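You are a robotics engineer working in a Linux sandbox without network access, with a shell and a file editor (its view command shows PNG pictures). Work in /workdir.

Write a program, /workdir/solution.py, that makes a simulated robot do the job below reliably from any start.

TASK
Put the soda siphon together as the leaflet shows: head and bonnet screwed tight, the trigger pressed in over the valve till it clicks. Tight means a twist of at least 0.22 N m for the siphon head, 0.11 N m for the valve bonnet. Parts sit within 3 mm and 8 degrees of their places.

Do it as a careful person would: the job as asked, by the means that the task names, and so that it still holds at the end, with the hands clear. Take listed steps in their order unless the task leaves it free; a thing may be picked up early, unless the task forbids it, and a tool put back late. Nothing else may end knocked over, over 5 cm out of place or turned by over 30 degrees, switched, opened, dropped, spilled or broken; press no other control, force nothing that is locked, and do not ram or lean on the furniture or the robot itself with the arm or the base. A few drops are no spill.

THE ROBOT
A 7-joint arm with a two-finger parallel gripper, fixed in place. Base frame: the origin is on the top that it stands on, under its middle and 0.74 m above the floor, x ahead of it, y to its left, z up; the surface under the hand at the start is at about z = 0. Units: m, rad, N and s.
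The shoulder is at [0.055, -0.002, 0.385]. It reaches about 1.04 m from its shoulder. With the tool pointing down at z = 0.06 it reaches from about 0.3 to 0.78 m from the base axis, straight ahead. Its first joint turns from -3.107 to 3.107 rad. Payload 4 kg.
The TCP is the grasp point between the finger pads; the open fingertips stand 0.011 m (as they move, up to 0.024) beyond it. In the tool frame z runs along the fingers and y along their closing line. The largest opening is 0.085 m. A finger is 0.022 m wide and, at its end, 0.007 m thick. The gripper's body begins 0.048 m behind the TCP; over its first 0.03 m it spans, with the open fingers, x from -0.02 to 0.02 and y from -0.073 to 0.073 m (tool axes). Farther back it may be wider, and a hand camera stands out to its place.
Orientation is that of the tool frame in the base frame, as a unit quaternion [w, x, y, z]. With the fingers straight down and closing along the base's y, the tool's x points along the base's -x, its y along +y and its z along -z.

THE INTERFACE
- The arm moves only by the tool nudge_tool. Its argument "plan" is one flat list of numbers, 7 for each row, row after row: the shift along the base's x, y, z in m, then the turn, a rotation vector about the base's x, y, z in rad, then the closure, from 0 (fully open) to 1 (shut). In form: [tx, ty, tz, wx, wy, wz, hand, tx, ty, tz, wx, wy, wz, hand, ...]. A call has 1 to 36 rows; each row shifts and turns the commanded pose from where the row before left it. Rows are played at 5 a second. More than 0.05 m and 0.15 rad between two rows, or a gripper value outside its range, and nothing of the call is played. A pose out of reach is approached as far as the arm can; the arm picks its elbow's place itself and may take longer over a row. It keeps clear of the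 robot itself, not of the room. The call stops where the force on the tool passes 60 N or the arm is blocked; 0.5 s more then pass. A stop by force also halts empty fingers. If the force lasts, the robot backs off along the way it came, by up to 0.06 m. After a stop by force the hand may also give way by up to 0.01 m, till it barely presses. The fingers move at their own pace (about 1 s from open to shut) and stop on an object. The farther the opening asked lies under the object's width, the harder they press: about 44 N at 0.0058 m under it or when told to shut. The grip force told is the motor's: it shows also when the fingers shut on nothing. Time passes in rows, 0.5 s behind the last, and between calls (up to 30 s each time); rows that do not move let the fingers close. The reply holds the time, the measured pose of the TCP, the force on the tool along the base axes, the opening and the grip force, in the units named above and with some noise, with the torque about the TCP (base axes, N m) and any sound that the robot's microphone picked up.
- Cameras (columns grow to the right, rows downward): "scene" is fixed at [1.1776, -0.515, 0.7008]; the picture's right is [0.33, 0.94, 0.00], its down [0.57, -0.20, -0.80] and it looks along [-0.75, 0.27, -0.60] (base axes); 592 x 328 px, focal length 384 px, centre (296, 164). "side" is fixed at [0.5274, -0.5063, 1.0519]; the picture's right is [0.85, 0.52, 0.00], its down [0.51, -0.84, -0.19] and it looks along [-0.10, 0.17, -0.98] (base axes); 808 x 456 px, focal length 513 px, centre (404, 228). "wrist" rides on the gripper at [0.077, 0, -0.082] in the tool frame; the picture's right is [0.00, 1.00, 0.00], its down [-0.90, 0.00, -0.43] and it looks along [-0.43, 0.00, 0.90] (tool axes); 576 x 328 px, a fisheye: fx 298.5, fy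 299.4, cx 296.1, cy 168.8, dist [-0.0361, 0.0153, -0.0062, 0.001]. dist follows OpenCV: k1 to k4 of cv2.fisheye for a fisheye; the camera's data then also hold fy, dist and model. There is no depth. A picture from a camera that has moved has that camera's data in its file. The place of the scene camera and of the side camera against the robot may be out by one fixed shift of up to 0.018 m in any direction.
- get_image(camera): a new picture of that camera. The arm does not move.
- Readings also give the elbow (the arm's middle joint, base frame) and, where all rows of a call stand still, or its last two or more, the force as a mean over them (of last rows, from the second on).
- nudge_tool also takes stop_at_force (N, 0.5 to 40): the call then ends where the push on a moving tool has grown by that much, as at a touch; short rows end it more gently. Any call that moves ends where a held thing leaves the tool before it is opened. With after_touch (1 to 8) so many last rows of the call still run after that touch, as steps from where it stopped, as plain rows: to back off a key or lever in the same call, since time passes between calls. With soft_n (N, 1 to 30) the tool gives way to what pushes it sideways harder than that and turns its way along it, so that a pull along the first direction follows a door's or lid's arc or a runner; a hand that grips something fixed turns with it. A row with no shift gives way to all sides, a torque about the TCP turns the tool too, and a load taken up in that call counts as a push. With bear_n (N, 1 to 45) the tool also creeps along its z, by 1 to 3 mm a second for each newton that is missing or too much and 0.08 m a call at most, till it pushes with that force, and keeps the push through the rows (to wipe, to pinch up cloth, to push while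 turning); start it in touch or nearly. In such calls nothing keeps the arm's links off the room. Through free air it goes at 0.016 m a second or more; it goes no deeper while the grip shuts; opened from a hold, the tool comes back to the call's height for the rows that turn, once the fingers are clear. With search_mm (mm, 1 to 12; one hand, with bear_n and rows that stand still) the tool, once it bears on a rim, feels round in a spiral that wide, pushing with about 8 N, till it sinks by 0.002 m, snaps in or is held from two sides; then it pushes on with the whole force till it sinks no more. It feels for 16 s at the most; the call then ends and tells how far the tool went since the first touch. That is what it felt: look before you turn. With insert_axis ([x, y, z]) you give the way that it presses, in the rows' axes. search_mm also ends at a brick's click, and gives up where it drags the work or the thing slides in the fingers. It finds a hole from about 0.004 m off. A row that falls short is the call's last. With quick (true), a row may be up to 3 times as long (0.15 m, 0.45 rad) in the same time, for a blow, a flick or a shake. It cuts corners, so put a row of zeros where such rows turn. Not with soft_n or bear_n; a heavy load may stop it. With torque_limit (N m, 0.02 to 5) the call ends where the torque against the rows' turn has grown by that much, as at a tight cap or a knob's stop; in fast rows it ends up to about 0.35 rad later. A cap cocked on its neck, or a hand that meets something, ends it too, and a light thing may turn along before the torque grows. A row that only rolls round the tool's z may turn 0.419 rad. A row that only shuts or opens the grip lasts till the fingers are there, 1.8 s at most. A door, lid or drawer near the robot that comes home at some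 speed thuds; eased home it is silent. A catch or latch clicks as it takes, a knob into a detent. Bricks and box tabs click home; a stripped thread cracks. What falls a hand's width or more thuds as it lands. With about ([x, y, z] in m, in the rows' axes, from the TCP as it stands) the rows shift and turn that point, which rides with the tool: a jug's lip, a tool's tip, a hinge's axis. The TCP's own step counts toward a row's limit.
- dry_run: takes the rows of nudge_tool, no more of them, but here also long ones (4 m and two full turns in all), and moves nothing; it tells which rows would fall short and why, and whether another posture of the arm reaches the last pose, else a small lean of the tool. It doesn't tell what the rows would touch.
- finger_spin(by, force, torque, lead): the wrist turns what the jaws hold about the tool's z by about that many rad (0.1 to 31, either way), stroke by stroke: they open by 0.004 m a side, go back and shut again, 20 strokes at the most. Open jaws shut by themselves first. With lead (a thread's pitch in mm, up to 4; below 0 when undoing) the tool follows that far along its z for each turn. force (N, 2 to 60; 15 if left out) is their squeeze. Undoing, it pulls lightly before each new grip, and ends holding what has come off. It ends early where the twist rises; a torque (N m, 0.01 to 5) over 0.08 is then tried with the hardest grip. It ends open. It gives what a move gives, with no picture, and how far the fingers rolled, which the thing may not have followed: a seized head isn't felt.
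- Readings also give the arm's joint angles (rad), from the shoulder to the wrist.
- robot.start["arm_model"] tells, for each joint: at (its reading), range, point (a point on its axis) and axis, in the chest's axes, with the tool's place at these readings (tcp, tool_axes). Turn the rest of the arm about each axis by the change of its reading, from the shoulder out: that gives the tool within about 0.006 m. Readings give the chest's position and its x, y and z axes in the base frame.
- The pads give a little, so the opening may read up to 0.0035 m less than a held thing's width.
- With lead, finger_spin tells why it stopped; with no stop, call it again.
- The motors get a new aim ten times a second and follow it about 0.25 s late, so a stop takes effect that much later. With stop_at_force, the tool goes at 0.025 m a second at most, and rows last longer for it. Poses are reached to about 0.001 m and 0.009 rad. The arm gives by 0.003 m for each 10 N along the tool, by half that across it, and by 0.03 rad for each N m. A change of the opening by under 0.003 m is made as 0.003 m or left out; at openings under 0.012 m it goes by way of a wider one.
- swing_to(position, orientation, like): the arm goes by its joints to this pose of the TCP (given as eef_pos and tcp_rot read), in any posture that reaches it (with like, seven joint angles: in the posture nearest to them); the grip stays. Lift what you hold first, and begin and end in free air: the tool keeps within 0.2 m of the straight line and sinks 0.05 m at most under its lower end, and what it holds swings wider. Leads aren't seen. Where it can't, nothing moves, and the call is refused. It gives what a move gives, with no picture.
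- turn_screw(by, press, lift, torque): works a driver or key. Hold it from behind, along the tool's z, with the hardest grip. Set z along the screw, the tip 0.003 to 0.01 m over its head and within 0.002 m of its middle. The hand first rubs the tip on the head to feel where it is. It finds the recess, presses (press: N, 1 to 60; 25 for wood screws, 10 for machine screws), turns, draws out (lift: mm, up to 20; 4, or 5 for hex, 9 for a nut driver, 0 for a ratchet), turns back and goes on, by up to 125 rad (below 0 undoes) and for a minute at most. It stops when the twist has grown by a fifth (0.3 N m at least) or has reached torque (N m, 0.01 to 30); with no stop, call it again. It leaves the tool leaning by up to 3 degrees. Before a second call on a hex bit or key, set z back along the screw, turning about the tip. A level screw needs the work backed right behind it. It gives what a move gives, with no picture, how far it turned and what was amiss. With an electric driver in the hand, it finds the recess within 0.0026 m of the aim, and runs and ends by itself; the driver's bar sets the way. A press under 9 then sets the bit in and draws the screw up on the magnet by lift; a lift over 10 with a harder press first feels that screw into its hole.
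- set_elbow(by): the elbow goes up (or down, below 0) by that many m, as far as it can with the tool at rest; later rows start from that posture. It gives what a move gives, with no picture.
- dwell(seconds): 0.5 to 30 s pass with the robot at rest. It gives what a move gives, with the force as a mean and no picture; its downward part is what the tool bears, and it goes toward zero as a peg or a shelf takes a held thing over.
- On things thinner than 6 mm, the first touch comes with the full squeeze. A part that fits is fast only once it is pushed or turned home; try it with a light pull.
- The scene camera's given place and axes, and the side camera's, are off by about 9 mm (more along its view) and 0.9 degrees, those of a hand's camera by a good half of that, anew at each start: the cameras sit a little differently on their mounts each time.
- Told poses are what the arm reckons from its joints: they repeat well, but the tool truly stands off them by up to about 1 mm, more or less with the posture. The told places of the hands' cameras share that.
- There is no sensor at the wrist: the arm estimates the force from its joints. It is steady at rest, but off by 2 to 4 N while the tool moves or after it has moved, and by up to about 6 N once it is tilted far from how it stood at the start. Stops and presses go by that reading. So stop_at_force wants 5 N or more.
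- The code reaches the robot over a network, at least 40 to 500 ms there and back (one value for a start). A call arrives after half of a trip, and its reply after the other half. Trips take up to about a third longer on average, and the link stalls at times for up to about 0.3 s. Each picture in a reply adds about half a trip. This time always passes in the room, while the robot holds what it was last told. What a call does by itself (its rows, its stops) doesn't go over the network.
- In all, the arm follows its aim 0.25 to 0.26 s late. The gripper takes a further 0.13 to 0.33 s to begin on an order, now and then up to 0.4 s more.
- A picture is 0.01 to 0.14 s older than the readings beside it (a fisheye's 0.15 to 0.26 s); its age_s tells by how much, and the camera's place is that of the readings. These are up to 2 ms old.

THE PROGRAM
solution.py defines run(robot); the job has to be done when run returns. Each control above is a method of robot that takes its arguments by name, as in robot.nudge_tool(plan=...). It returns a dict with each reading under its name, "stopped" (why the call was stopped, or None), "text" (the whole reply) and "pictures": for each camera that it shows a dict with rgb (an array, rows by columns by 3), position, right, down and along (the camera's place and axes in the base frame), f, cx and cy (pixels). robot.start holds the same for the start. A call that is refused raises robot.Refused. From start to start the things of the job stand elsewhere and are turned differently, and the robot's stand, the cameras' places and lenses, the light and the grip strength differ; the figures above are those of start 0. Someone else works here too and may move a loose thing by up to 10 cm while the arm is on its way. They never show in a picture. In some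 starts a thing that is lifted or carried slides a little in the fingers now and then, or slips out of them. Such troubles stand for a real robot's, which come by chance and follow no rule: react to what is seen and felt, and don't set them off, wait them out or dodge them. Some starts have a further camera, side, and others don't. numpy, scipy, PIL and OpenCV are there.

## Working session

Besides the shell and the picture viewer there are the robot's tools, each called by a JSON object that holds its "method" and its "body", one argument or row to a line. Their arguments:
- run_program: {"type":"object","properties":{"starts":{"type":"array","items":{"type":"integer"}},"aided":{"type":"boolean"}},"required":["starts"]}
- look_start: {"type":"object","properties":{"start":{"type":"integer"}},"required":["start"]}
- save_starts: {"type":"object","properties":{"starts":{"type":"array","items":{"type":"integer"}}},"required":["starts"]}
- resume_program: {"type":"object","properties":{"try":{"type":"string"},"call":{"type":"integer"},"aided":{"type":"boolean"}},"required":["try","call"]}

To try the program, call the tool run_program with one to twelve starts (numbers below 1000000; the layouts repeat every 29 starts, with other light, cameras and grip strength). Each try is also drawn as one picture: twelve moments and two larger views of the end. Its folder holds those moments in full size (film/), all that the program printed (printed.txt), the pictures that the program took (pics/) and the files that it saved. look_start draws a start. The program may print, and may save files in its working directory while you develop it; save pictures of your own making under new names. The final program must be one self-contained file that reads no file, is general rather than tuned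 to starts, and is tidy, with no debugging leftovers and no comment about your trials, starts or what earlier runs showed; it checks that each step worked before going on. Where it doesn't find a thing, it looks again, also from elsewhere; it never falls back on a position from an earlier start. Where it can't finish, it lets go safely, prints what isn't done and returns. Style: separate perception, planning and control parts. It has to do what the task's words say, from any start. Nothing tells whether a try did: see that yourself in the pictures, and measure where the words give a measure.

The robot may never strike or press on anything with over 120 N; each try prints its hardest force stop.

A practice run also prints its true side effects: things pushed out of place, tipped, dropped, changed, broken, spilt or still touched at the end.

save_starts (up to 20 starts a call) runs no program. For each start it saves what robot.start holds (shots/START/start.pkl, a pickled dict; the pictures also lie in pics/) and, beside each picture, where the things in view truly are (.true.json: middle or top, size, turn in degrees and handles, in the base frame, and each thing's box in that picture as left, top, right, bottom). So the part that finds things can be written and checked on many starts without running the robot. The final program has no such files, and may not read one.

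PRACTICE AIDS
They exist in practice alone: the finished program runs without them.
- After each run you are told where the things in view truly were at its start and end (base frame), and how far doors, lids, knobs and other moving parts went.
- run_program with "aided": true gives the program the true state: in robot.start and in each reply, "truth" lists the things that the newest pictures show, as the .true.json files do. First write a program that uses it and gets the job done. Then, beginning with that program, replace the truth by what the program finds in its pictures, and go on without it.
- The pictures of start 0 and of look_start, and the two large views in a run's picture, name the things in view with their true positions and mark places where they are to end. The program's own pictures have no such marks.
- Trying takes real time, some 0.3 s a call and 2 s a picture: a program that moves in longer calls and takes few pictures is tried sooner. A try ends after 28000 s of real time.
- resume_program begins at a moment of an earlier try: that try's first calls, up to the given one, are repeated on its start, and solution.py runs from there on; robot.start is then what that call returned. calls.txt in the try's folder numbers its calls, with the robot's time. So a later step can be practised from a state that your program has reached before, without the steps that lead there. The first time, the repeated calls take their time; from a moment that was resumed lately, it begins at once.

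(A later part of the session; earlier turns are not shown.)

```bash
cd /workdir && wc -l src/*.py && cat build.sh && cat src/a_geometry.py src/b_models.py
```

```text
   305 src/a_geometry.py
   142 src/b_models.py
   240 src/c1_vision.py
   343 src/c2_finding.py
   305 src/d1_planning.py
   303 src/d2_handling.py
   227 src/e1_arm.py
   249 src/e2_lookout.py
   379 src/e3_job.py
  2493 total
#!/bin/bash
# usage: build.sh [extra files...]  -> solution.py
cd /workdir && cat src/[a-z]*_*.py "$@" > solution.py && python -c "import ast;ast.parse(open('solution.py').read())" && cat src/[a-z]*_*.py > dev/sol.py
"""Puts the soda siphon together: tube, seal, head, stem, spring, bonnet, trigger.

The file has five parts: geometry, the models of the things, perception, planning and control.
Poses are 4 x 4 matrices in the base frame; lengths are in m, but models are drawn in mm.
"""
import itertools
from collections import Counter
from contextlib import contextmanager, suppress
from dataclasses import dataclass, field, replace
from functools import cache, cached_property, lru_cache
from math import acos, atan2, cos, hypot, pi, radians, sin, sqrt

import cv2
import numpy as np
from scipy.spatial.transform import Rotation

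MM = 0.001
X, Y, Z = np.eye(3)


# ----------------------------------------------------------------------------------------------
# Geometry
# ----------------------------------------------------------------------------------------------

def unit(v):
    v = np.asarray(v, float)
    return v / (np.linalg.norm(v, axis=-1, keepdims=True) + 1e-12)


def wrap(angle, period=2 * pi):
    return (angle + period / 2) % period - period / 2


def pose(rotation=None, position=(0, 0, 0)):
    T = np.eye(4)
    if rotation is not None:
        T[:3, :3] = rotation
    T[:3, 3] = position
    return T


def shift(*offset):
    """The pose that shifts by a vector, or by x, y and z."""
    return pose(position=np.ravel(offset))


def turn(axis, angle):
    """The pose that turns about a unit axis through the origin."""
    (x, y, z), c, s = axis, cos(angle), sin(angle)
    k = 1 - c
    return np.array([[c + x * x * k, x * y * k - z * s, x * z * k + y * s, 0],
                     [x * y * k + z * s, c + y * y * k, y * z * k - x * s, 0],
                     [x * z * k - y * s, y * z * k + x * s, c + z * z * k, 0],
                     [0, 0, 0, 1]])


def turned(T, rotvec, about=None):
    """A pose turned by a rotation vector about a point, by default its own origin."""
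    about = T[:3, 3] if about is None else np.asarray(about)
    return shift(about) @ turn(unit(rotvec), np.linalg.norm(rotvec)) @ shift(-about) @ T


def inverse(T):
    return pose(T[:3, :3].T, -T[:3, :3].T @ T[:3, 3])


def apply(T, points):
    return np.asarray(points) @ T[:3, :3].T + T[:3, 3]


def rotvec_between(A, B):
    """The rotation vector that takes pose A's axes to pose B's."""
    return cv2.Rodrigues(B[:3, :3] @ A[:3, :3].T)[0].ravel()


def rotvec_onto(a, b):
    """The least rotation that takes direction a to direction b."""
    normal = np.cross(a, b)
    angle = atan2(np.linalg.norm(normal), np.dot(a, b))
    return angle * (unit(normal) if np.linalg.norm(normal) > 1e-9 else axes_along(a)[:, 0])


def axes_along(z, x_hint=None):
    """A rotation with this z axis, its x axis as near to the hint as may be."""
    z = unit(z)
    if x_hint is None:
        x_hint = X if abs(z[0]) < 0.9 else -Z
    y = unit(np.cross(z, x_hint))
    return np.column_stack([np.cross(y, z), y, z])


def heading(angle):
    return np.array([cos(angle), sin(angle), 0.0])


def yaw_of(T):
    return atan2(T[1, 0], T[0, 0])


def tilt_of(T):
    return acos(np.clip(T[2, 2], -1, 1))


def pointing_down(yaw):
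    """The tool's axes with the fingers straight down and the camera toward this heading."""
    return turn(Z, yaw) @ turn(X, pi)


def distance(a, b):
    return float(np.linalg.norm(np.subtract(a, b)))


def separation(A, B):
    """How far apart two poses are; a turn counts by how far it moves a point 6 cm off."""
    return distance(A[:3, 3], B[:3, 3]) + 0.06 * np.linalg.norm(rotvec_between(A, B))


def circle(count):
    return np.arange(count) * 2 * pi / count


def segment_distance(points, a, b):
    t = np.clip((points - a) @ (b - a) / ((b - a) @ (b - a) + 1e-12), 0, 1)
    return np.linalg.norm(points - a - t[:, None] * (b - a), axis=1)


class Solid:
    """A convex solid through two or more like polygons, drawn in mm."""

    def __init__(self, rings, colour):
        self.rings, self.colour = np.asarray(rings, float) * MM, colour
        self.vertices = v = self.rings.reshape(-1, 3)
        n, sides = self.rings.shape[1], len(v) - self.rings.shape[1]
        every = np.arange(len(v))
        following = every - every % n + (every + 1) % n
        i, j = every[:sides], following[:sides]
        caps = [np.cross(ring[n // 3] - ring[0], ring[2 * n // 3] - ring[0]) for ring in self.rings[[0, -1]]]
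        normals = unit(np.vstack([np.cross(v[j + n] - v[i], v[i + n] - v[j]), *caps]))
        on_face = np.vstack([v[:sides], v[0], v[-1]])
        self.normals = normals * np.sign(np.sum(normals * (on_face - v.mean(0)), axis=1))[:, None]
        self.offsets = np.sum(self.normals * on_face, axis=1)
        # Each edge is its two vertices and its two faces.
        below, above = np.where(every < n, sides, every - n), np.where(every < sides, every, sides + 1)
        self.edges = np.vstack([np.c_[j, j + n, i, j], np.c_[every, following, below, above]])
        self.sharp = np.sum(self.normals[self.edges[:, 2]] * self.normals[self.edges[:, 3]], axis=1) < 0.7

    @cached_property
    def corners(self):
        """The vertices, and points along the edges, which a fisheye draws bent."""
        starts, ends = self.vertices[self.edges[:, 0]], self.vertices[self.edges[:, 1]]
        long = np.linalg.norm(ends - starts, axis=1) > 25 * MM
        return np.vstack([self.vertices, *np.linspace(starts[long], ends[long], 9)[1:-1]])

    def span(self, origins, directions):
        """Where along each ray it enters and leaves the solid; a miss enters after it leaves."""
        rate = directions @ self.normals.T
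        t = (self.offsets - 0.1 * MM - origins @ self.normals.T) / np.where(np.abs(rate) < 1e-12, 1e-12, rate)
        return np.where(rate < 0, t, -np.inf).max(axis=1), np.where(rate >= 0, t, np.inf).min(axis=1)

    def depth(self, points):
        """How far inside the solid each point lies; negative outside."""
        return (self.offsets - points @ self.normals.T).min(axis=1)

    def surface(self, spacing):
        """Points on the surface, about this far apart."""
        def between(p, q):
            return np.linspace(p, q, int(np.linalg.norm(q - p, axis=-1).max() / spacing) + 2)

        rims = np.concatenate([between(self.rings[:, i - 1], self.rings[:, i]) for i in range(self.rings.shape[1])])
        middles = [np.broadcast_to(ring.mean(0), rims[:, 0].shape) for ring in self.rings[[0, -1]]]
        bands = [middles[0], *rims.swapaxes(0, 1), middles[1]]
        points = np.concatenate([between(p, q).reshape(-1, 3) for p, q in zip(bands, bands[1:])])
        return points[np.unique(np.round(points / (0.8 * spacing)), axis=0, return_index=True)[1]]


def unit_polygon(sides):
    """A polygon that is on average as wide as the unit circle."""
    return np.array([heading(a) for a in circle(sides)]) * (1 + 1.65 / sides ** 2)


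def lathe(profile, colour, x=0):
    """A turned solid about an upright axis, from pairs of height and radius."""
    return Solid([radius * unit_polygon(24) + [x, 0, z] for z, radius in profile], colour)


def drum(z0, z1, radius, colour, x=0):
    return lathe([(z0, radius), (z1, radius)], colour, x)


def rod(start, end, radius, colour):
    rim = radius * unit_polygon(12) @ axes_along(np.subtract(end, start)).T
    return Solid([start + rim, end + rim], colour)


def block(x0, x1, y0, y1, z0, z1, colour):
    return Solid([[(x0, y0, z), (x1, y0, z), (x1, y1, z), (x0, y1, z)] for z in (z0, z1)], colour)


def slab(profile, half_width, colour):
    """A convex profile in x and z, drawn out along y."""
    return Solid([[(x, y, z) for x, z in profile] for y in (-half_width, half_width)], colour)


def round_mouth(z, radius, facing=1, x=0):
    return (radius * unit_polygon(24) + [x, 0, z]) * MM, facing * Z


def square_mouth(z, half, x=0):
    return np.array([(x + u * half, v * half, z) for u, v in ((-1, -1), (1, -1), (1, 1), (-1, 1))]) * MM, Z


class Shape:
    """A thing's model: convex solids, and the outlines of the holes in their faces."""

    def __init__(self, solids, mouths=(), spacing=3 * MM, shine=0.0):
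        """The shine tells how far the colours may fall short, because the thing mirrors what is round it."""
        self.solids, self.mouths, self.spacing, self.shine = list(solids), mouths, spacing, shine
        self.vertices = np.vstack([solid.vertices for solid in solids])
        self.middle = (self.vertices.min(0) + self.vertices.max(0)) / 2
        self.half = np.ptp(self.vertices, axis=0) / 2
        self.radius = np.linalg.norm(self.vertices - self.middle, axis=1).max()

    @cached_property
    def points(self):
        points = np.vstack([solid.surface(self.spacing) for solid in self.solids])
        return points[np.max([solid.depth(points) for solid in self.solids], axis=0) < 0.5 * MM]

    @cached_property
    def samples(self):
        """For each colour, a few evenly spread points a little under the surface."""
        chosen = [self.points[0]]
        gaps = np.full(len(self.points), np.inf)
        for _ in range(60):
            gaps = np.minimum(gaps, np.linalg.norm(self.points - chosen[-1], axis=1))
            chosen.append(self.points[gaps.argmax()])
        samples = {}
        for point in chosen:
            solid = max(self.solids, key=lambda solid: solid.depth(point[None])[0])
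            inward = solid.vertices.mean(axis=0) - point
            samples.setdefault(solid.colour, []).append(point + 0.12 * inward + 1 * MM * unit(inward))
        return {colour: np.array(points) for colour, points in samples.items()}

    def resting(self, up):
        """Its pose on a level top, with this direction of its own pointing up and its bulk over the origin."""
        T = turned(np.eye(4), rotvec_onto(unit(up), Z))
        return shift(*-apply(T, self.points.mean(axis=0))[:2], -self.lowest(T)) @ T

    def hides(self, points, eye):
        """Which points the shape hides from the eye."""
        directions = unit(eye - points)
        hidden = np.zeros(len(points), bool)
        for solid in self.solids:
            near, far = solid.span(points, directions)
            hidden |= (near < far) & (far > 0)
        return hidden

    def seen_edges(self, eye):
        """The ends of the edges that are turned to the eye: sharp ones, mouths and the silhouette."""
        starts, ends = [], []
        for solid in self.solids:
            facing = solid.normals @ eye > solid.offsets
            one, other = facing[solid.edges[:, 2]], facing[solid.edges[:, 3]]
            seen = solid.edges[(one != other) | (solid.sharp & one)]
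            starts.append(solid.vertices[seen[:, 0]])
            ends.append(solid.vertices[seen[:, 1]])
        for rim, normal in self.mouths:
            if (eye - rim[0]) @ normal > 0:
                starts.append(rim)
                ends.append(np.roll(rim, 1, axis=0))
        return np.vstack(starts), np.vstack(ends)

    def outline(self, eye, step):
        """Points on the edges that the eye sees, and the edges' directions there."""
        starts, ends = self.seen_edges(eye)
        spans = ends - starts
        lengths = np.linalg.norm(spans, axis=1)
        marks = np.arange(step / 2, lengths.sum(), step)
        edge = np.searchsorted(np.cumsum(lengths), marks)
        part = 1 - (np.cumsum(lengths)[edge] - marks) / lengths[edge]
        points = starts[edge] + part[:, None] * spans[edge]
        seen = ~self.hides(points, eye)
        return points[seen], unit(spans[edge])[seen]

    def lowest(self, T):
        return apply(T, self.vertices)[:, 2].min()


@dataclass
class Thing:
    """A shape at a pose, which may be off by the slack."""
    shape: Shape
    pose: np.ndarray
    slack: float = 1 * MM

    @property
    def middle(self):
        return apply(self.pose, self.shape.middle)

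    def hides(self, points, eye):
        """Which points the thing hides from the eye."""
        sights = unit(points - eye)
        if not np.any(np.linalg.norm(np.cross(sights, self.middle - eye), axis=1) < self.shape.radius):
            return np.zeros(len(points), bool)
        back = inverse(self.pose)
        return self.shape.hides(apply(back, points), apply(back, eye))


# ----------------------------------------------------------------------------------------------
# Models of the hand, the parts and the fixtures
# ----------------------------------------------------------------------------------------------

FULL_OPENING = 85 * MM
PAD_WIDTH, PAD_LENGTH = 22 * MM, 37.5 * MM


def fingertip(width):
    """How far the fingertips stand beyond the TCP at this opening."""
    return sqrt(0.0571 ** 2 - (width / 2 - 0.0049) ** 2) - 0.0324


def finger_blocks(narrow, wide):
    """Limits (mm, tool frame) of what the finger on the +y side and its links sweep between two openings."""
    inner, outer = narrow / 2 / MM, wide / 2 / MM
    far, near = fingertip(narrow) / MM, fingertip(wide) / MM
    knuckle = np.interp(outer, [0, 12, 42.5], [63.5, 67, 71]), np.interp(inner, [0, 42.5], [-55, -79])
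    link = np.linspace((outer + 31, far - 46), knuckle, 4)[1:]
    return [(-11, 11, inner, outer + 7, near - 38, far),
            (-8, 8, inner + 7, outer + 12.5, near - 38, far - 7),
            (-14, 14, inner, outer + 20, near - 50, far - 34),
            (-20, 20, min(inner, 8), outer + 31, -78, far - 46),
            *((-9, 9, 25, y, -96, z + 3) for y, z in link)]


def finger_shape(width):
    """The two fingers as the hand camera sees them."""
    limits = finger_blocks(width, width)
    return Shape([block(x0, x1, side * y0, side * y1, z0, z1, "black")
                  for x0, x1, y0, y1, z0, z1 in limits for side in (1, -1)])


HAND_BODY = [(-30, 30, -43, 43, -105, -48), (-40, 40, -40, 40, -155, -90), (-56, 0, -17, 17, -124, -82),
             (35, 102, -30, 30, -125, -72), (0, 83, -48, 48, -168, -120), (-46, 46, -46, 46, -310, -150)]


@lru_cache(maxsize=64)
def hand_boxes(narrow, wide):
    """Middles and half sizes of boxes, in the tool frame, that hold the whole hand."""
    finger = finger_blocks(narrow, wide)
    mirrored = [(x0, x1, -y1, -y0, z0, z1) for x0, x1, y0, y1, z0, z1 in finger]
    limits = np.reshape(finger + mirrored + HAND_BODY, (-1, 3, 2)) * MM
    return limits.mean(axis=2), np.diff(limits, axis=2)[..., 0] / 2


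TUBE = Shape([drum(0, 101, 5, "white"), lathe([(101, 5), (106, 7.4), (115, 7.4)], "white"),
              drum(115, 118, 13.5, "white"), drum(118, 131.5, 6.35, "white")])
SEAL = Shape([drum(0, 4.6, 13.5, "red")], [round_mouth(4.6, 6.7), round_mouth(0, 6.7, -1)])
HEAD = Shape([lathe([(0, 21), (20.2, 21), (30.9, 15.7)], "steel"), drum(30.9, 47.6, 15.7, "steel"),
              drum(47.6, 58, 10, "steel"), rod([10, 0, 37.3], [44.8, 0, 37.3], 3.4, "steel"),
              rod([44.8, 0, 37.3], [58.8, 0, 20.1], 3.4, "steel"), block(-39.2, -12, -7, 7, 31, 35, "steel"),
              block(-39.2, -24.4, -7.4, 7.4, 35, 48, "steel")],
             [round_mouth(0, 16.1, -1), round_mouth(58, 6.9), square_mouth(48, 5, -31.8)], shine=0.3)
HEAD_CORE = Shape(HEAD.solids[:3], HEAD.mouths[:2])
STEM = Shape([drum(0, 6.6, 6.2, "black"), drum(6.6, 45.5, 3.2, "brass")], spacing=2 * MM)
SPRING = Shape([drum(0, 23.4, 5.8, "steel")], spacing=2 * MM)
BONNET = Shape([drum(0, 21.8, 16.1, "brass")], [round_mouth(21.8, 3.7), round_mouth(0, 10, -1)], spacing=1.5 * MM)
TRIGGER = Shape([block(-3.8, 3.8, -3.6, 3.6, 0, 46.1, "black"), block(-8.8, 38.4, -6.5, 6.5, 46.1, 54.4, "black"),
                 slab([(-8.9, 54.7), (-4.8, 48.1), (-43.1, 24.7), (-47.2, 31.3)], 6.5, "black")], spacing=2 * MM)

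BOTTLE = Shape([lathe([(8, 42.3), (100.3, 42.3), (119.3, 36.7), (129.8, 27), (136.4, 15.5)], "blue"),
                drum(136.4, 155, 15, "steel")], [round_mouth(155, 8)], spacing=5 * MM)
HOLDER = Shape([block(-58.5, 58.5, -58.5, 58.5, 0, 14, "brown")], [square_mouth(14, 46.2)], spacing=4 * MM)
TUBE_BOARD = Shape([block(-89.7, 89.7, -44.6, 44.6, 0, 12, "wood"), drum(12, 72, 13.8, "wood", x=-60),
                    drum(12, 24, 9.2, "wood"), drum(24, 31, 5.4, "wood"), drum(12, 19.5, 12, "wood", x=60)],
                   [round_mouth(72, 8, x=-60), round_mouth(19.5, 7, x=60)], spacing=4 * MM)
PIN_BOARD = Shape([block(-84.6, 84.6, -44.6, 44.6, 0, 12, "wood"), drum(12, 23, 2.8, "wood", x=-55),
                   block(15.6, 34.4, -9.4, 9.4, 12, 34, "wood")], [square_mouth(34, 5, 25)], spacing=4 * MM)
LEAFLET = Shape([Solid([[(x, -94, 0), (x, 49.5, 268), (x, 92, 0)] for x in (-210.7, 210.7)], "paper")],
                spacing=12 * MM)
STAND = Shape([block(-140, 126, -126, 260, 0, 102, "black"), drum(100, 420, 60, "white", x=60)], spacing=15 * MM)
HAND_CAMERA = pose(axes_along([-0.43, 0, 0.903], Y), [0.078, 0, -0.0817])


@dataclass(eq=False)
class Hold:
    """A stretch of a part that the fingers may pinch. It runs along the z axis of its frame; sizes in m."""
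    width: float            # across the grip
    low: float              # the fingers keep above this
    high: float
    squeeze: float          # the opening asked to hold it
    opening: float          # the opening at which the fingers come
    sides: int = 24         # from how many sides the hand may come
    frame: np.ndarray = field(default_factory=lambda: np.eye(4))
    cost: float = 0
    overhung: bool = False  # whether some of the part juts out over it

    @property
    def loose(self):
        """The opening at which the fingers let go and leave."""
        return 1.15 * self.width + 3 * MM


@dataclass(eq=False)
class Part:
    """A loose part. The heights are those of its origin on the siphon's axis, in m."""
    name: str
    shape: Shape
    entry: float            # where it would first touch if it came down askew
    highest: float          # from where it can be pressed or screwed home
    release: float          # where the fingers let it go
    seat: float             # where it ends
    rests: list             # its own directions that may point up when it lies on a top
    holds: list
    is_round: bool = True
    reversible: bool = False
    most_lean: float = radians(20)      # from which it can be pressed or screwed home

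    @property
    def rise(self):
        """How far over the height of its release it is lined up."""
        return self.entry - self.release + 10 * MM


def mm(*lengths):
    return [length * MM for length in lengths]


HEAD_BODY = Hold(*mm(31.4, 34, 47.6, 0, 42), sides=2, cost=0.3)
PARTS = {part.name: part for part in [
    Part("tube", TUBE, *mm(155, 43, 40, 40), [(0, 1, 0.076)], [Hold(*mm(12.7, 119.5, 131.5, 6, 36))]),
    Part("seal", SEAL, *mm(172, 175, 164, 158), [Z, Y], [Hold(*mm(27, -1, 4.6, 24, 45))], reversible=True,
         most_lean=radians(40)),
    Part("head", HEAD, *mm(158, 152.5, 149, 143),
         [(-0.24, 0.957, -0.165), (-0.24, -0.957, -0.165), (0.13, 0.975, -0.185), (0.13, -0.975, -0.185), Z, -Z,
          (0.865, 0, 0.5)], [Hold(*mm(42, 1, 20, 33, 56), overhung=True), HEAD_BODY], is_round=False),
    Part("stem", STEM, *mm(201, 180, 177, 177), [Z, (0, 1, -0.075)], [Hold(*mm(6.6, 27.5, 45.5, 0, 24))]),
    Part("spring", SPRING, *mm(223, 187, 191, 184), [Z, Y], [Hold(*mm(12.5, 12, 23.4, 10, 30))], reversible=True),
    Part("bonnet", BONNET, *mm(223, 199, 195, 192), [Z, -Z, Y], [Hold(*mm(32, 4, 21.8, 24, 50))]),
    Part("trigger", TRIGGER, *mm(191, 188.5, 179, 179), [Y, -Y, -Z, (0.5, 0, -0.865), (0.535, 0, 0.845)],
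         [Hold(*mm(8, 13.2, 44, 0, 16), sides=2, frame=turn(Z, pi / 2)),
          Hold(*mm(8.3, 12, 38, 0, 20), sides=2, frame=shift(0, 0, 50.2 * MM) @ turn(Y, pi / 2) @ turn(Z, pi / 2),
               cost=1.0)], is_round=False)]}
TRIGGER_SOCKET = -32.1 * MM * X

FIXTURES = {"bottle": BOTTLE, "holder": HOLDER, "leaflet": LEAFLET, "tube board": TUBE_BOARD, "pin board": PIN_BOARD}
BOARDS = ("pin board", "tube board")
BOARD_TOP = 12 * MM
BOARD_SEATS = {"tube": shift(-60 * MM, 0, BOARD_TOP), "seal": shift(0, 0, 24 * MM)}
```

```bash
cd /workdir && cat src/c1_vision.py
```

```text
# ----------------------------------------------------------------------------------------------
# Perception
# ----------------------------------------------------------------------------------------------

# Each colour's middle and spread against the table's: red over green, blue over green, lightness (logs).
COLOURS = {"table": ((0, 0, -0.08), (0.013, 0.05, 0.22)),
           "wood": ((0.15, 0.04, -0.33), (0.03, 0.06, 0.25)),
           "brass": ((0.01, -0.5, -0.45), (0.06, 0.15, 0.4)),
           "steel": ((0.02, 0.33, -0.35), (0.025, 0.1, 0.35)),
           "black": ((0.03, 0.32, -1.15), (0.035, 0.13, 0.3)),
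           "white": ((0.025, 0.32, -0.05), (0.025, 0.08, 0.25)),
           "paper": ((0.02, 0.37, 0.05), (0.02, 0.06, 0.25)),
           "red": ((0.7, 0.22, -0.85), (0.12, 0.08, 0.25)),
           "blue": ((-0.34, 0.6, -0.67), (0.13, 0.13, 0.35)),
           "brown": ((0.25, 0.26, -1.1), (0.08, 0.12, 0.4))}


class View:
    """A picture and its camera. A hand camera's view also knows where the fingers were."""

    def __init__(self, picture, mount=None, fingers=None):
        self.rgb = picture["rgb"]
        self.focal = np.array([picture["f"], picture.get("fy", picture["f"])])
        self.centre = np.array([picture["cx"], picture["cy"]])
        self.bend = picture.get("dist")
        u, _, vt = np.linalg.svd(np.column_stack([picture["right"], picture["down"], picture["along"]]))
        self.told = pose(u @ vt, picture["position"])
        self.fingers, self._evidence = fingers, {}
        self.set_mount(np.eye(4) if mount is None else mount)

    def set_mount(self, mount):
        """The mount is how the camera truly sits, seen from where it is told to be."""
        self.pose = self.told @ mount
        self.eye = self.pose[:3, 3]

    def _stretch(self, angle):
        return np.polyval([*self.bend[::-1], 1], angle ** 2)

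    def project(self, points):
        local = (np.asarray(points) - self.eye) @ self.pose[:3, :3]
        if self.bend is None:
            return local[..., :2] / np.maximum(local[..., 2:], 1e-6) * self.focal + self.centre
        off_axis = np.hypot(local[..., 0], local[..., 1]) + 1e-12
        angle = np.minimum(np.arctan2(off_axis, local[..., 2]), 1.5)
        return local[..., :2] * (angle * self._stretch(angle) / off_axis)[..., None] * self.focal + self.centre

    def rays(self, pixels):
        flat = (np.asarray(pixels, float) - self.centre) / self.focal
        radius = np.linalg.norm(flat, axis=-1, keepdims=True) + 1e-12
        angle = np.arctan(radius) if self.bend is None else radius
        for _ in range(0 if self.bend is None else 5):
            angle = radius / self._stretch(angle)
        return np.concatenate([flat * np.sin(angle) / radius, np.cos(angle)], axis=-1) @ self.pose[:3, :3].T

    def on_plane(self, pixels, height):
        rays = self.rays(pixels)
        return self.eye + rays * (height - self.eye[2]) / np.minimum(rays[..., 2:], -1e-3)

    def pixel_size(self, point):
        return np.linalg.norm(point - self.eye) / self.focal[0]

    def sample(self, image, pixels, interpolation=cv2.INTER_LINEAR):
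        """An image's values at a 2-D array of pixel places; zero outside."""
        places = np.clip(pixels, -50, 2000).astype(np.float32)
        return cv2.remap(image, places[..., 0], places[..., 1], interpolation)

    def silhouette(self, solids, T, mask=None):
        mask = np.zeros(self.rgb.shape[:2], np.uint8) if mask is None else mask
        for solid in solids:
            corners = np.round(8 * np.clip(self.project(apply(T, solid.corners)), -2000, 2000)).astype(np.int32)
            cv2.fillConvexPoly(mask, cv2.convexHull(corners), 1, shift=3)
        return mask

    @cached_property
    def in_frame(self):
        """Where the picture shows anything: off its border and inside a fisheye's circle."""
        rows, columns = np.indices(self.rgb.shape[:2])
        inside = np.zeros(rows.shape, bool)
        inside[4:-4, 4:-4] = True
        return inside & ((self.bend is None) | (np.hypot(columns - self.centre[0], rows - self.centre[1]) < 300))

    @cached_property
    def unblocked(self):
        """Where the picture shows the room and not the fingers."""
        if self.fingers is None:
            return self.in_frame.astype(np.uint8)
        fingers = cv2.dilate(self.silhouette(self.fingers.shape.solids, self.fingers.pose), np.ones((3, 3), np.uint8))
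        return (self.in_frame & (fingers == 0)).astype(np.uint8)

    @cached_property
    def smooth(self):
        return cv2.GaussianBlur(np.sqrt(self.rgb.astype(np.float32) / 255), (0, 0), 0.6)

    def shows(self, points):
        return self.sample(self.unblocked, self.project(points)[None], cv2.INTER_NEAREST)[0] > 0

    @cached_property
    def hues(self):
        """The picture's colours against the table's, which is its commonest yellow."""
        logs = np.log(cv2.GaussianBlur(self.rgb.astype(np.float32), (0, 0), 0.8) + 10)
        blue = logs[..., 2] - logs[..., 1]
        hues = np.dstack([logs[..., 0] - logs[..., 1] + 0.3 * blue, blue, logs[..., 1]])
        yellow = hues[(np.abs(hues[..., 0]) < 0.17) & (blue < -0.2) & (blue > -0.75) & (hues[..., 2] > 4.3)]
        table = np.array([-0.02, -0.45, 5.2], np.float32)
        if len(yellow) > 500:
            counts, bins = np.histogram(yellow[:, 0], 34)
            table = np.median(yellow[np.abs(yellow[:, 0] - bins[counts.argmax()]) < 0.03], axis=0)
        hues -= table
        hues[..., 0] -= 0.3 * np.minimum(hues[..., 1] + 0.6, 0)
        hues[..., 1] = np.maximum(hues[..., 1], -0.6)
        return hues

    def likelihood(self, colour):
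        middle, spread = np.float32(COLOURS[colour])
        return -2.5 * np.log1p(np.square((self.hues - middle) / spread) / 4).sum(axis=2) - np.log(spread).sum()

    def evidence(self, colour):
        """For each pixel, from -1 to 1: whether it has this colour rather than a top's or some other."""
        if colour not in self._evidence:
            rivals = [self.likelihood(other) for other in ("table", "wood") if other != colour]
            evidence = np.tanh((self.likelihood(colour) - np.maximum(np.max(rivals, axis=0), 0.5)) / 2)
            if colour in ("brass", "steel", "white", "paper"):
                glare = (self.rgb[..., :2].min(axis=2) > 245) & (rivals[0] < 3)
                evidence[glare] = np.maximum(evidence[glare], 0.3)
            self._evidence[colour] = evidence
        return self._evidence[colour]


class Edges:
    """A model's edges in a view, matched to the nearest edges of the picture."""

    def __init__(self, view, thing, reach, screens=()):
        """The reach is in pixels. Screens are other things that may stand in front."""
        T = thing.pose
        step = max(1 * MM, 2.5 * view.pixel_size(thing.middle))
        points, along = thing.shape.outline(apply(inverse(T), view.eye), step)
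        points, along = apply(T, points), along @ T[:3, :3].T
        if len(points):
            seen = view.shows(points)
            for screen in screens:
                seen &= ~screen.hides(points, view.eye)
            points, along = points[seen], along[seen]
        self.points = points
        self.offsets, self.weights, self.gradients = np.zeros(0), np.zeros(0), np.zeros((0, 3))
        if len(points):
            self._match(view, along, reach)

    def _match(self, view, along, reach):
        pixels = view.project(self.points)
        across = unit(view.project(self.points + 0.1 * MM * along) - pixels)[:, ::-1] * [1, -1]
        tries = np.arange(-3 * reach - 1, 3 * reach + 1.01, 0.5)
        one, other = (view.sample(view.smooth, pixels[:, None] + (tries[:, None] + side) * across[:, None],
                                  cv2.INTER_CUBIC) for side in (0.7, -0.7))
        contrast = np.linalg.norm(one - other, axis=2)
        peak = np.zeros(contrast.shape, bool)
        peak[:, 1:-1] = (contrast[:, 1:-1] >= contrast[:, :-2]) & (contrast[:, 1:-1] > contrast[:, 2:])
        merit = peak * contrast ** 2 / (contrast ** 2 + 0.05 ** 2) * np.exp(-0.5 * (tries / reach) ** 2)
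        row, best = np.arange(len(pixels)), merit.argmax(axis=1).clip(1, len(tries) - 2)
        before, at, after = (contrast[row, best + k] for k in (-1, 0, 1))
        between = np.clip((before - after) / np.minimum(before - 2 * at + after, -1e-6), -1, 1)
        self.offsets, self.weights = tries[best] + 0.25 * between, merit[row, best]
        # How far, in pixels, an edge moves across itself for each metre that its point moves.
        self.gradients = np.stack([np.sum((view.project(self.points + 1e-5 * axis) - pixels) * across, axis=1)
                                   for axis in (X, Y, Z)], axis=1) / 1e-5

    def jacobian(self, about):
        """How the edges move with a shift of the model and a turn about a point."""
        return np.hstack([self.gradients, np.cross(self.points - about, self.gradients)])


def nudged(T, step, about):
    return shift(step[:3]) @ turned(T, step[3:], about)


def fit(thing, views, spread, reaches, screens=(), frame=None):
    """The thing, moved so that its edges meet those in the views.

    The spread tells how far its pose may be off: three shifts and three turns, in the frame
    if one is given, else along the base's axes and about the thing's middle.
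    """
    frame = shift(thing.middle) if frame is None else frame
    basis, about = np.kron(np.eye(2), frame[:3, :3]) * spread, frame[:3, 3]
    moved, so_far = thing, np.zeros(6)
    for reach in reaches:
        found = [Edges(view, moved, reach, screens) for view in views]
        J = np.vstack([edges.jacobian(about + basis[:3] @ so_far) for edges in found]) @ basis
        offsets = np.concatenate([edges.offsets for edges in found])
        weights = np.concatenate([edges.weights / max(1, edges.weights.sum() / 40) for edges in found]) / reach ** 2
        so_far += np.linalg.solve(J.T @ (J * weights[:, None]) + np.eye(6), J.T @ (weights * offsets) - so_far)
        moved = Thing(thing.shape, nudged(thing.pose, basis @ so_far, about), thing.slack)
    return moved


def edge_match(thing, views, screens=()):
    """From 0 to 1: how well the views bear out the thing's edges."""
    weights = np.concatenate([Edges(view, thing, 1, screens).weights for view in views])
    return weights.sum() / (len(weights) + 3)


def outline_contrast(shape, T, poses, view):
    """From 0 to 1, for each of some poses near T: how much of the shape's outline runs along edges of a view."""
    points, along = shape.outline(apply(inverse(T), view.eye), max(1 * MM, shape.radius / 20))
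    seen = view.shows(apply(T, points))
    if not seen.any():
        return np.zeros(len(poses))
    pixels, ahead = (view.project(ends[seen] @ np.swapaxes(poses[:, :3, :3], 1, 2) + poses[:, None, :3, 3])
                     for ends in (points, points + 0.1 * MM * along))
    across = unit(ahead - pixels)[..., ::-1] * [1.5, -1.5]
    one, other = (view.sample(view.smooth, pixels + side * across) for side in (1, -1))
    contrast = np.linalg.norm(one - other, axis=2)
    shown = view.sample(view.unblocked, pixels, cv2.INTER_NEAREST)
    edginess = shown * contrast ** 2 / (contrast ** 2 + 0.08 ** 2)
    return edginess.sum(axis=1) / (0.8 * shown.sum(axis=1) + 0.2 * seen.sum() + 3)


def calibrate(things, views, mount, reaches):
    """Finds how the hand camera sits, and moves some things that stand on the table to their true places."""
    spread = np.concatenate([[6 * MM] * 3 + [0.012] * 3] + [[0.01, 0.01, 0, 0, 0, 0.1]] * len(things))
    for reach in reaches:
        normal, pull = np.zeros((len(spread), len(spread))), np.zeros(len(spread))
        for view in views:
            view.set_mount(mount)
            for k, thing in enumerate(things, 1):
                edges = Edges(view, thing, reach, [other for other in things if other is not thing])
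                J = np.zeros((len(edges.points), len(spread)))
                J[:, :6] = -edges.jacobian(view.eye) @ np.kron(np.eye(2), view.pose[:3, :3])
                J[:, 6 * k:6 * k + 6] = edges.jacobian(thing.middle)
                weights = edges.weights / max(1, edges.weights.sum() / 40) / reach ** 2
                normal += J.T @ (J * weights[:, None])
                pull += J.T @ (weights * edges.offsets)
        pull[:6] -= np.r_[mount[:3, 3], rotvec_between(np.eye(4), mount)] / spread[:6] ** 2
        step = spread * np.linalg.solve(normal * np.outer(spread, spread) + np.eye(len(spread)), spread * pull)
        mount = mount @ nudged(np.eye(4), step[:6], np.zeros(3))
        for k, thing in enumerate(things, 1):
            thing.pose = nudged(thing.pose, step[6 * k:6 * k + 6], thing.middle)
    for view in views:
        view.set_mount(mount)
    return mount
```

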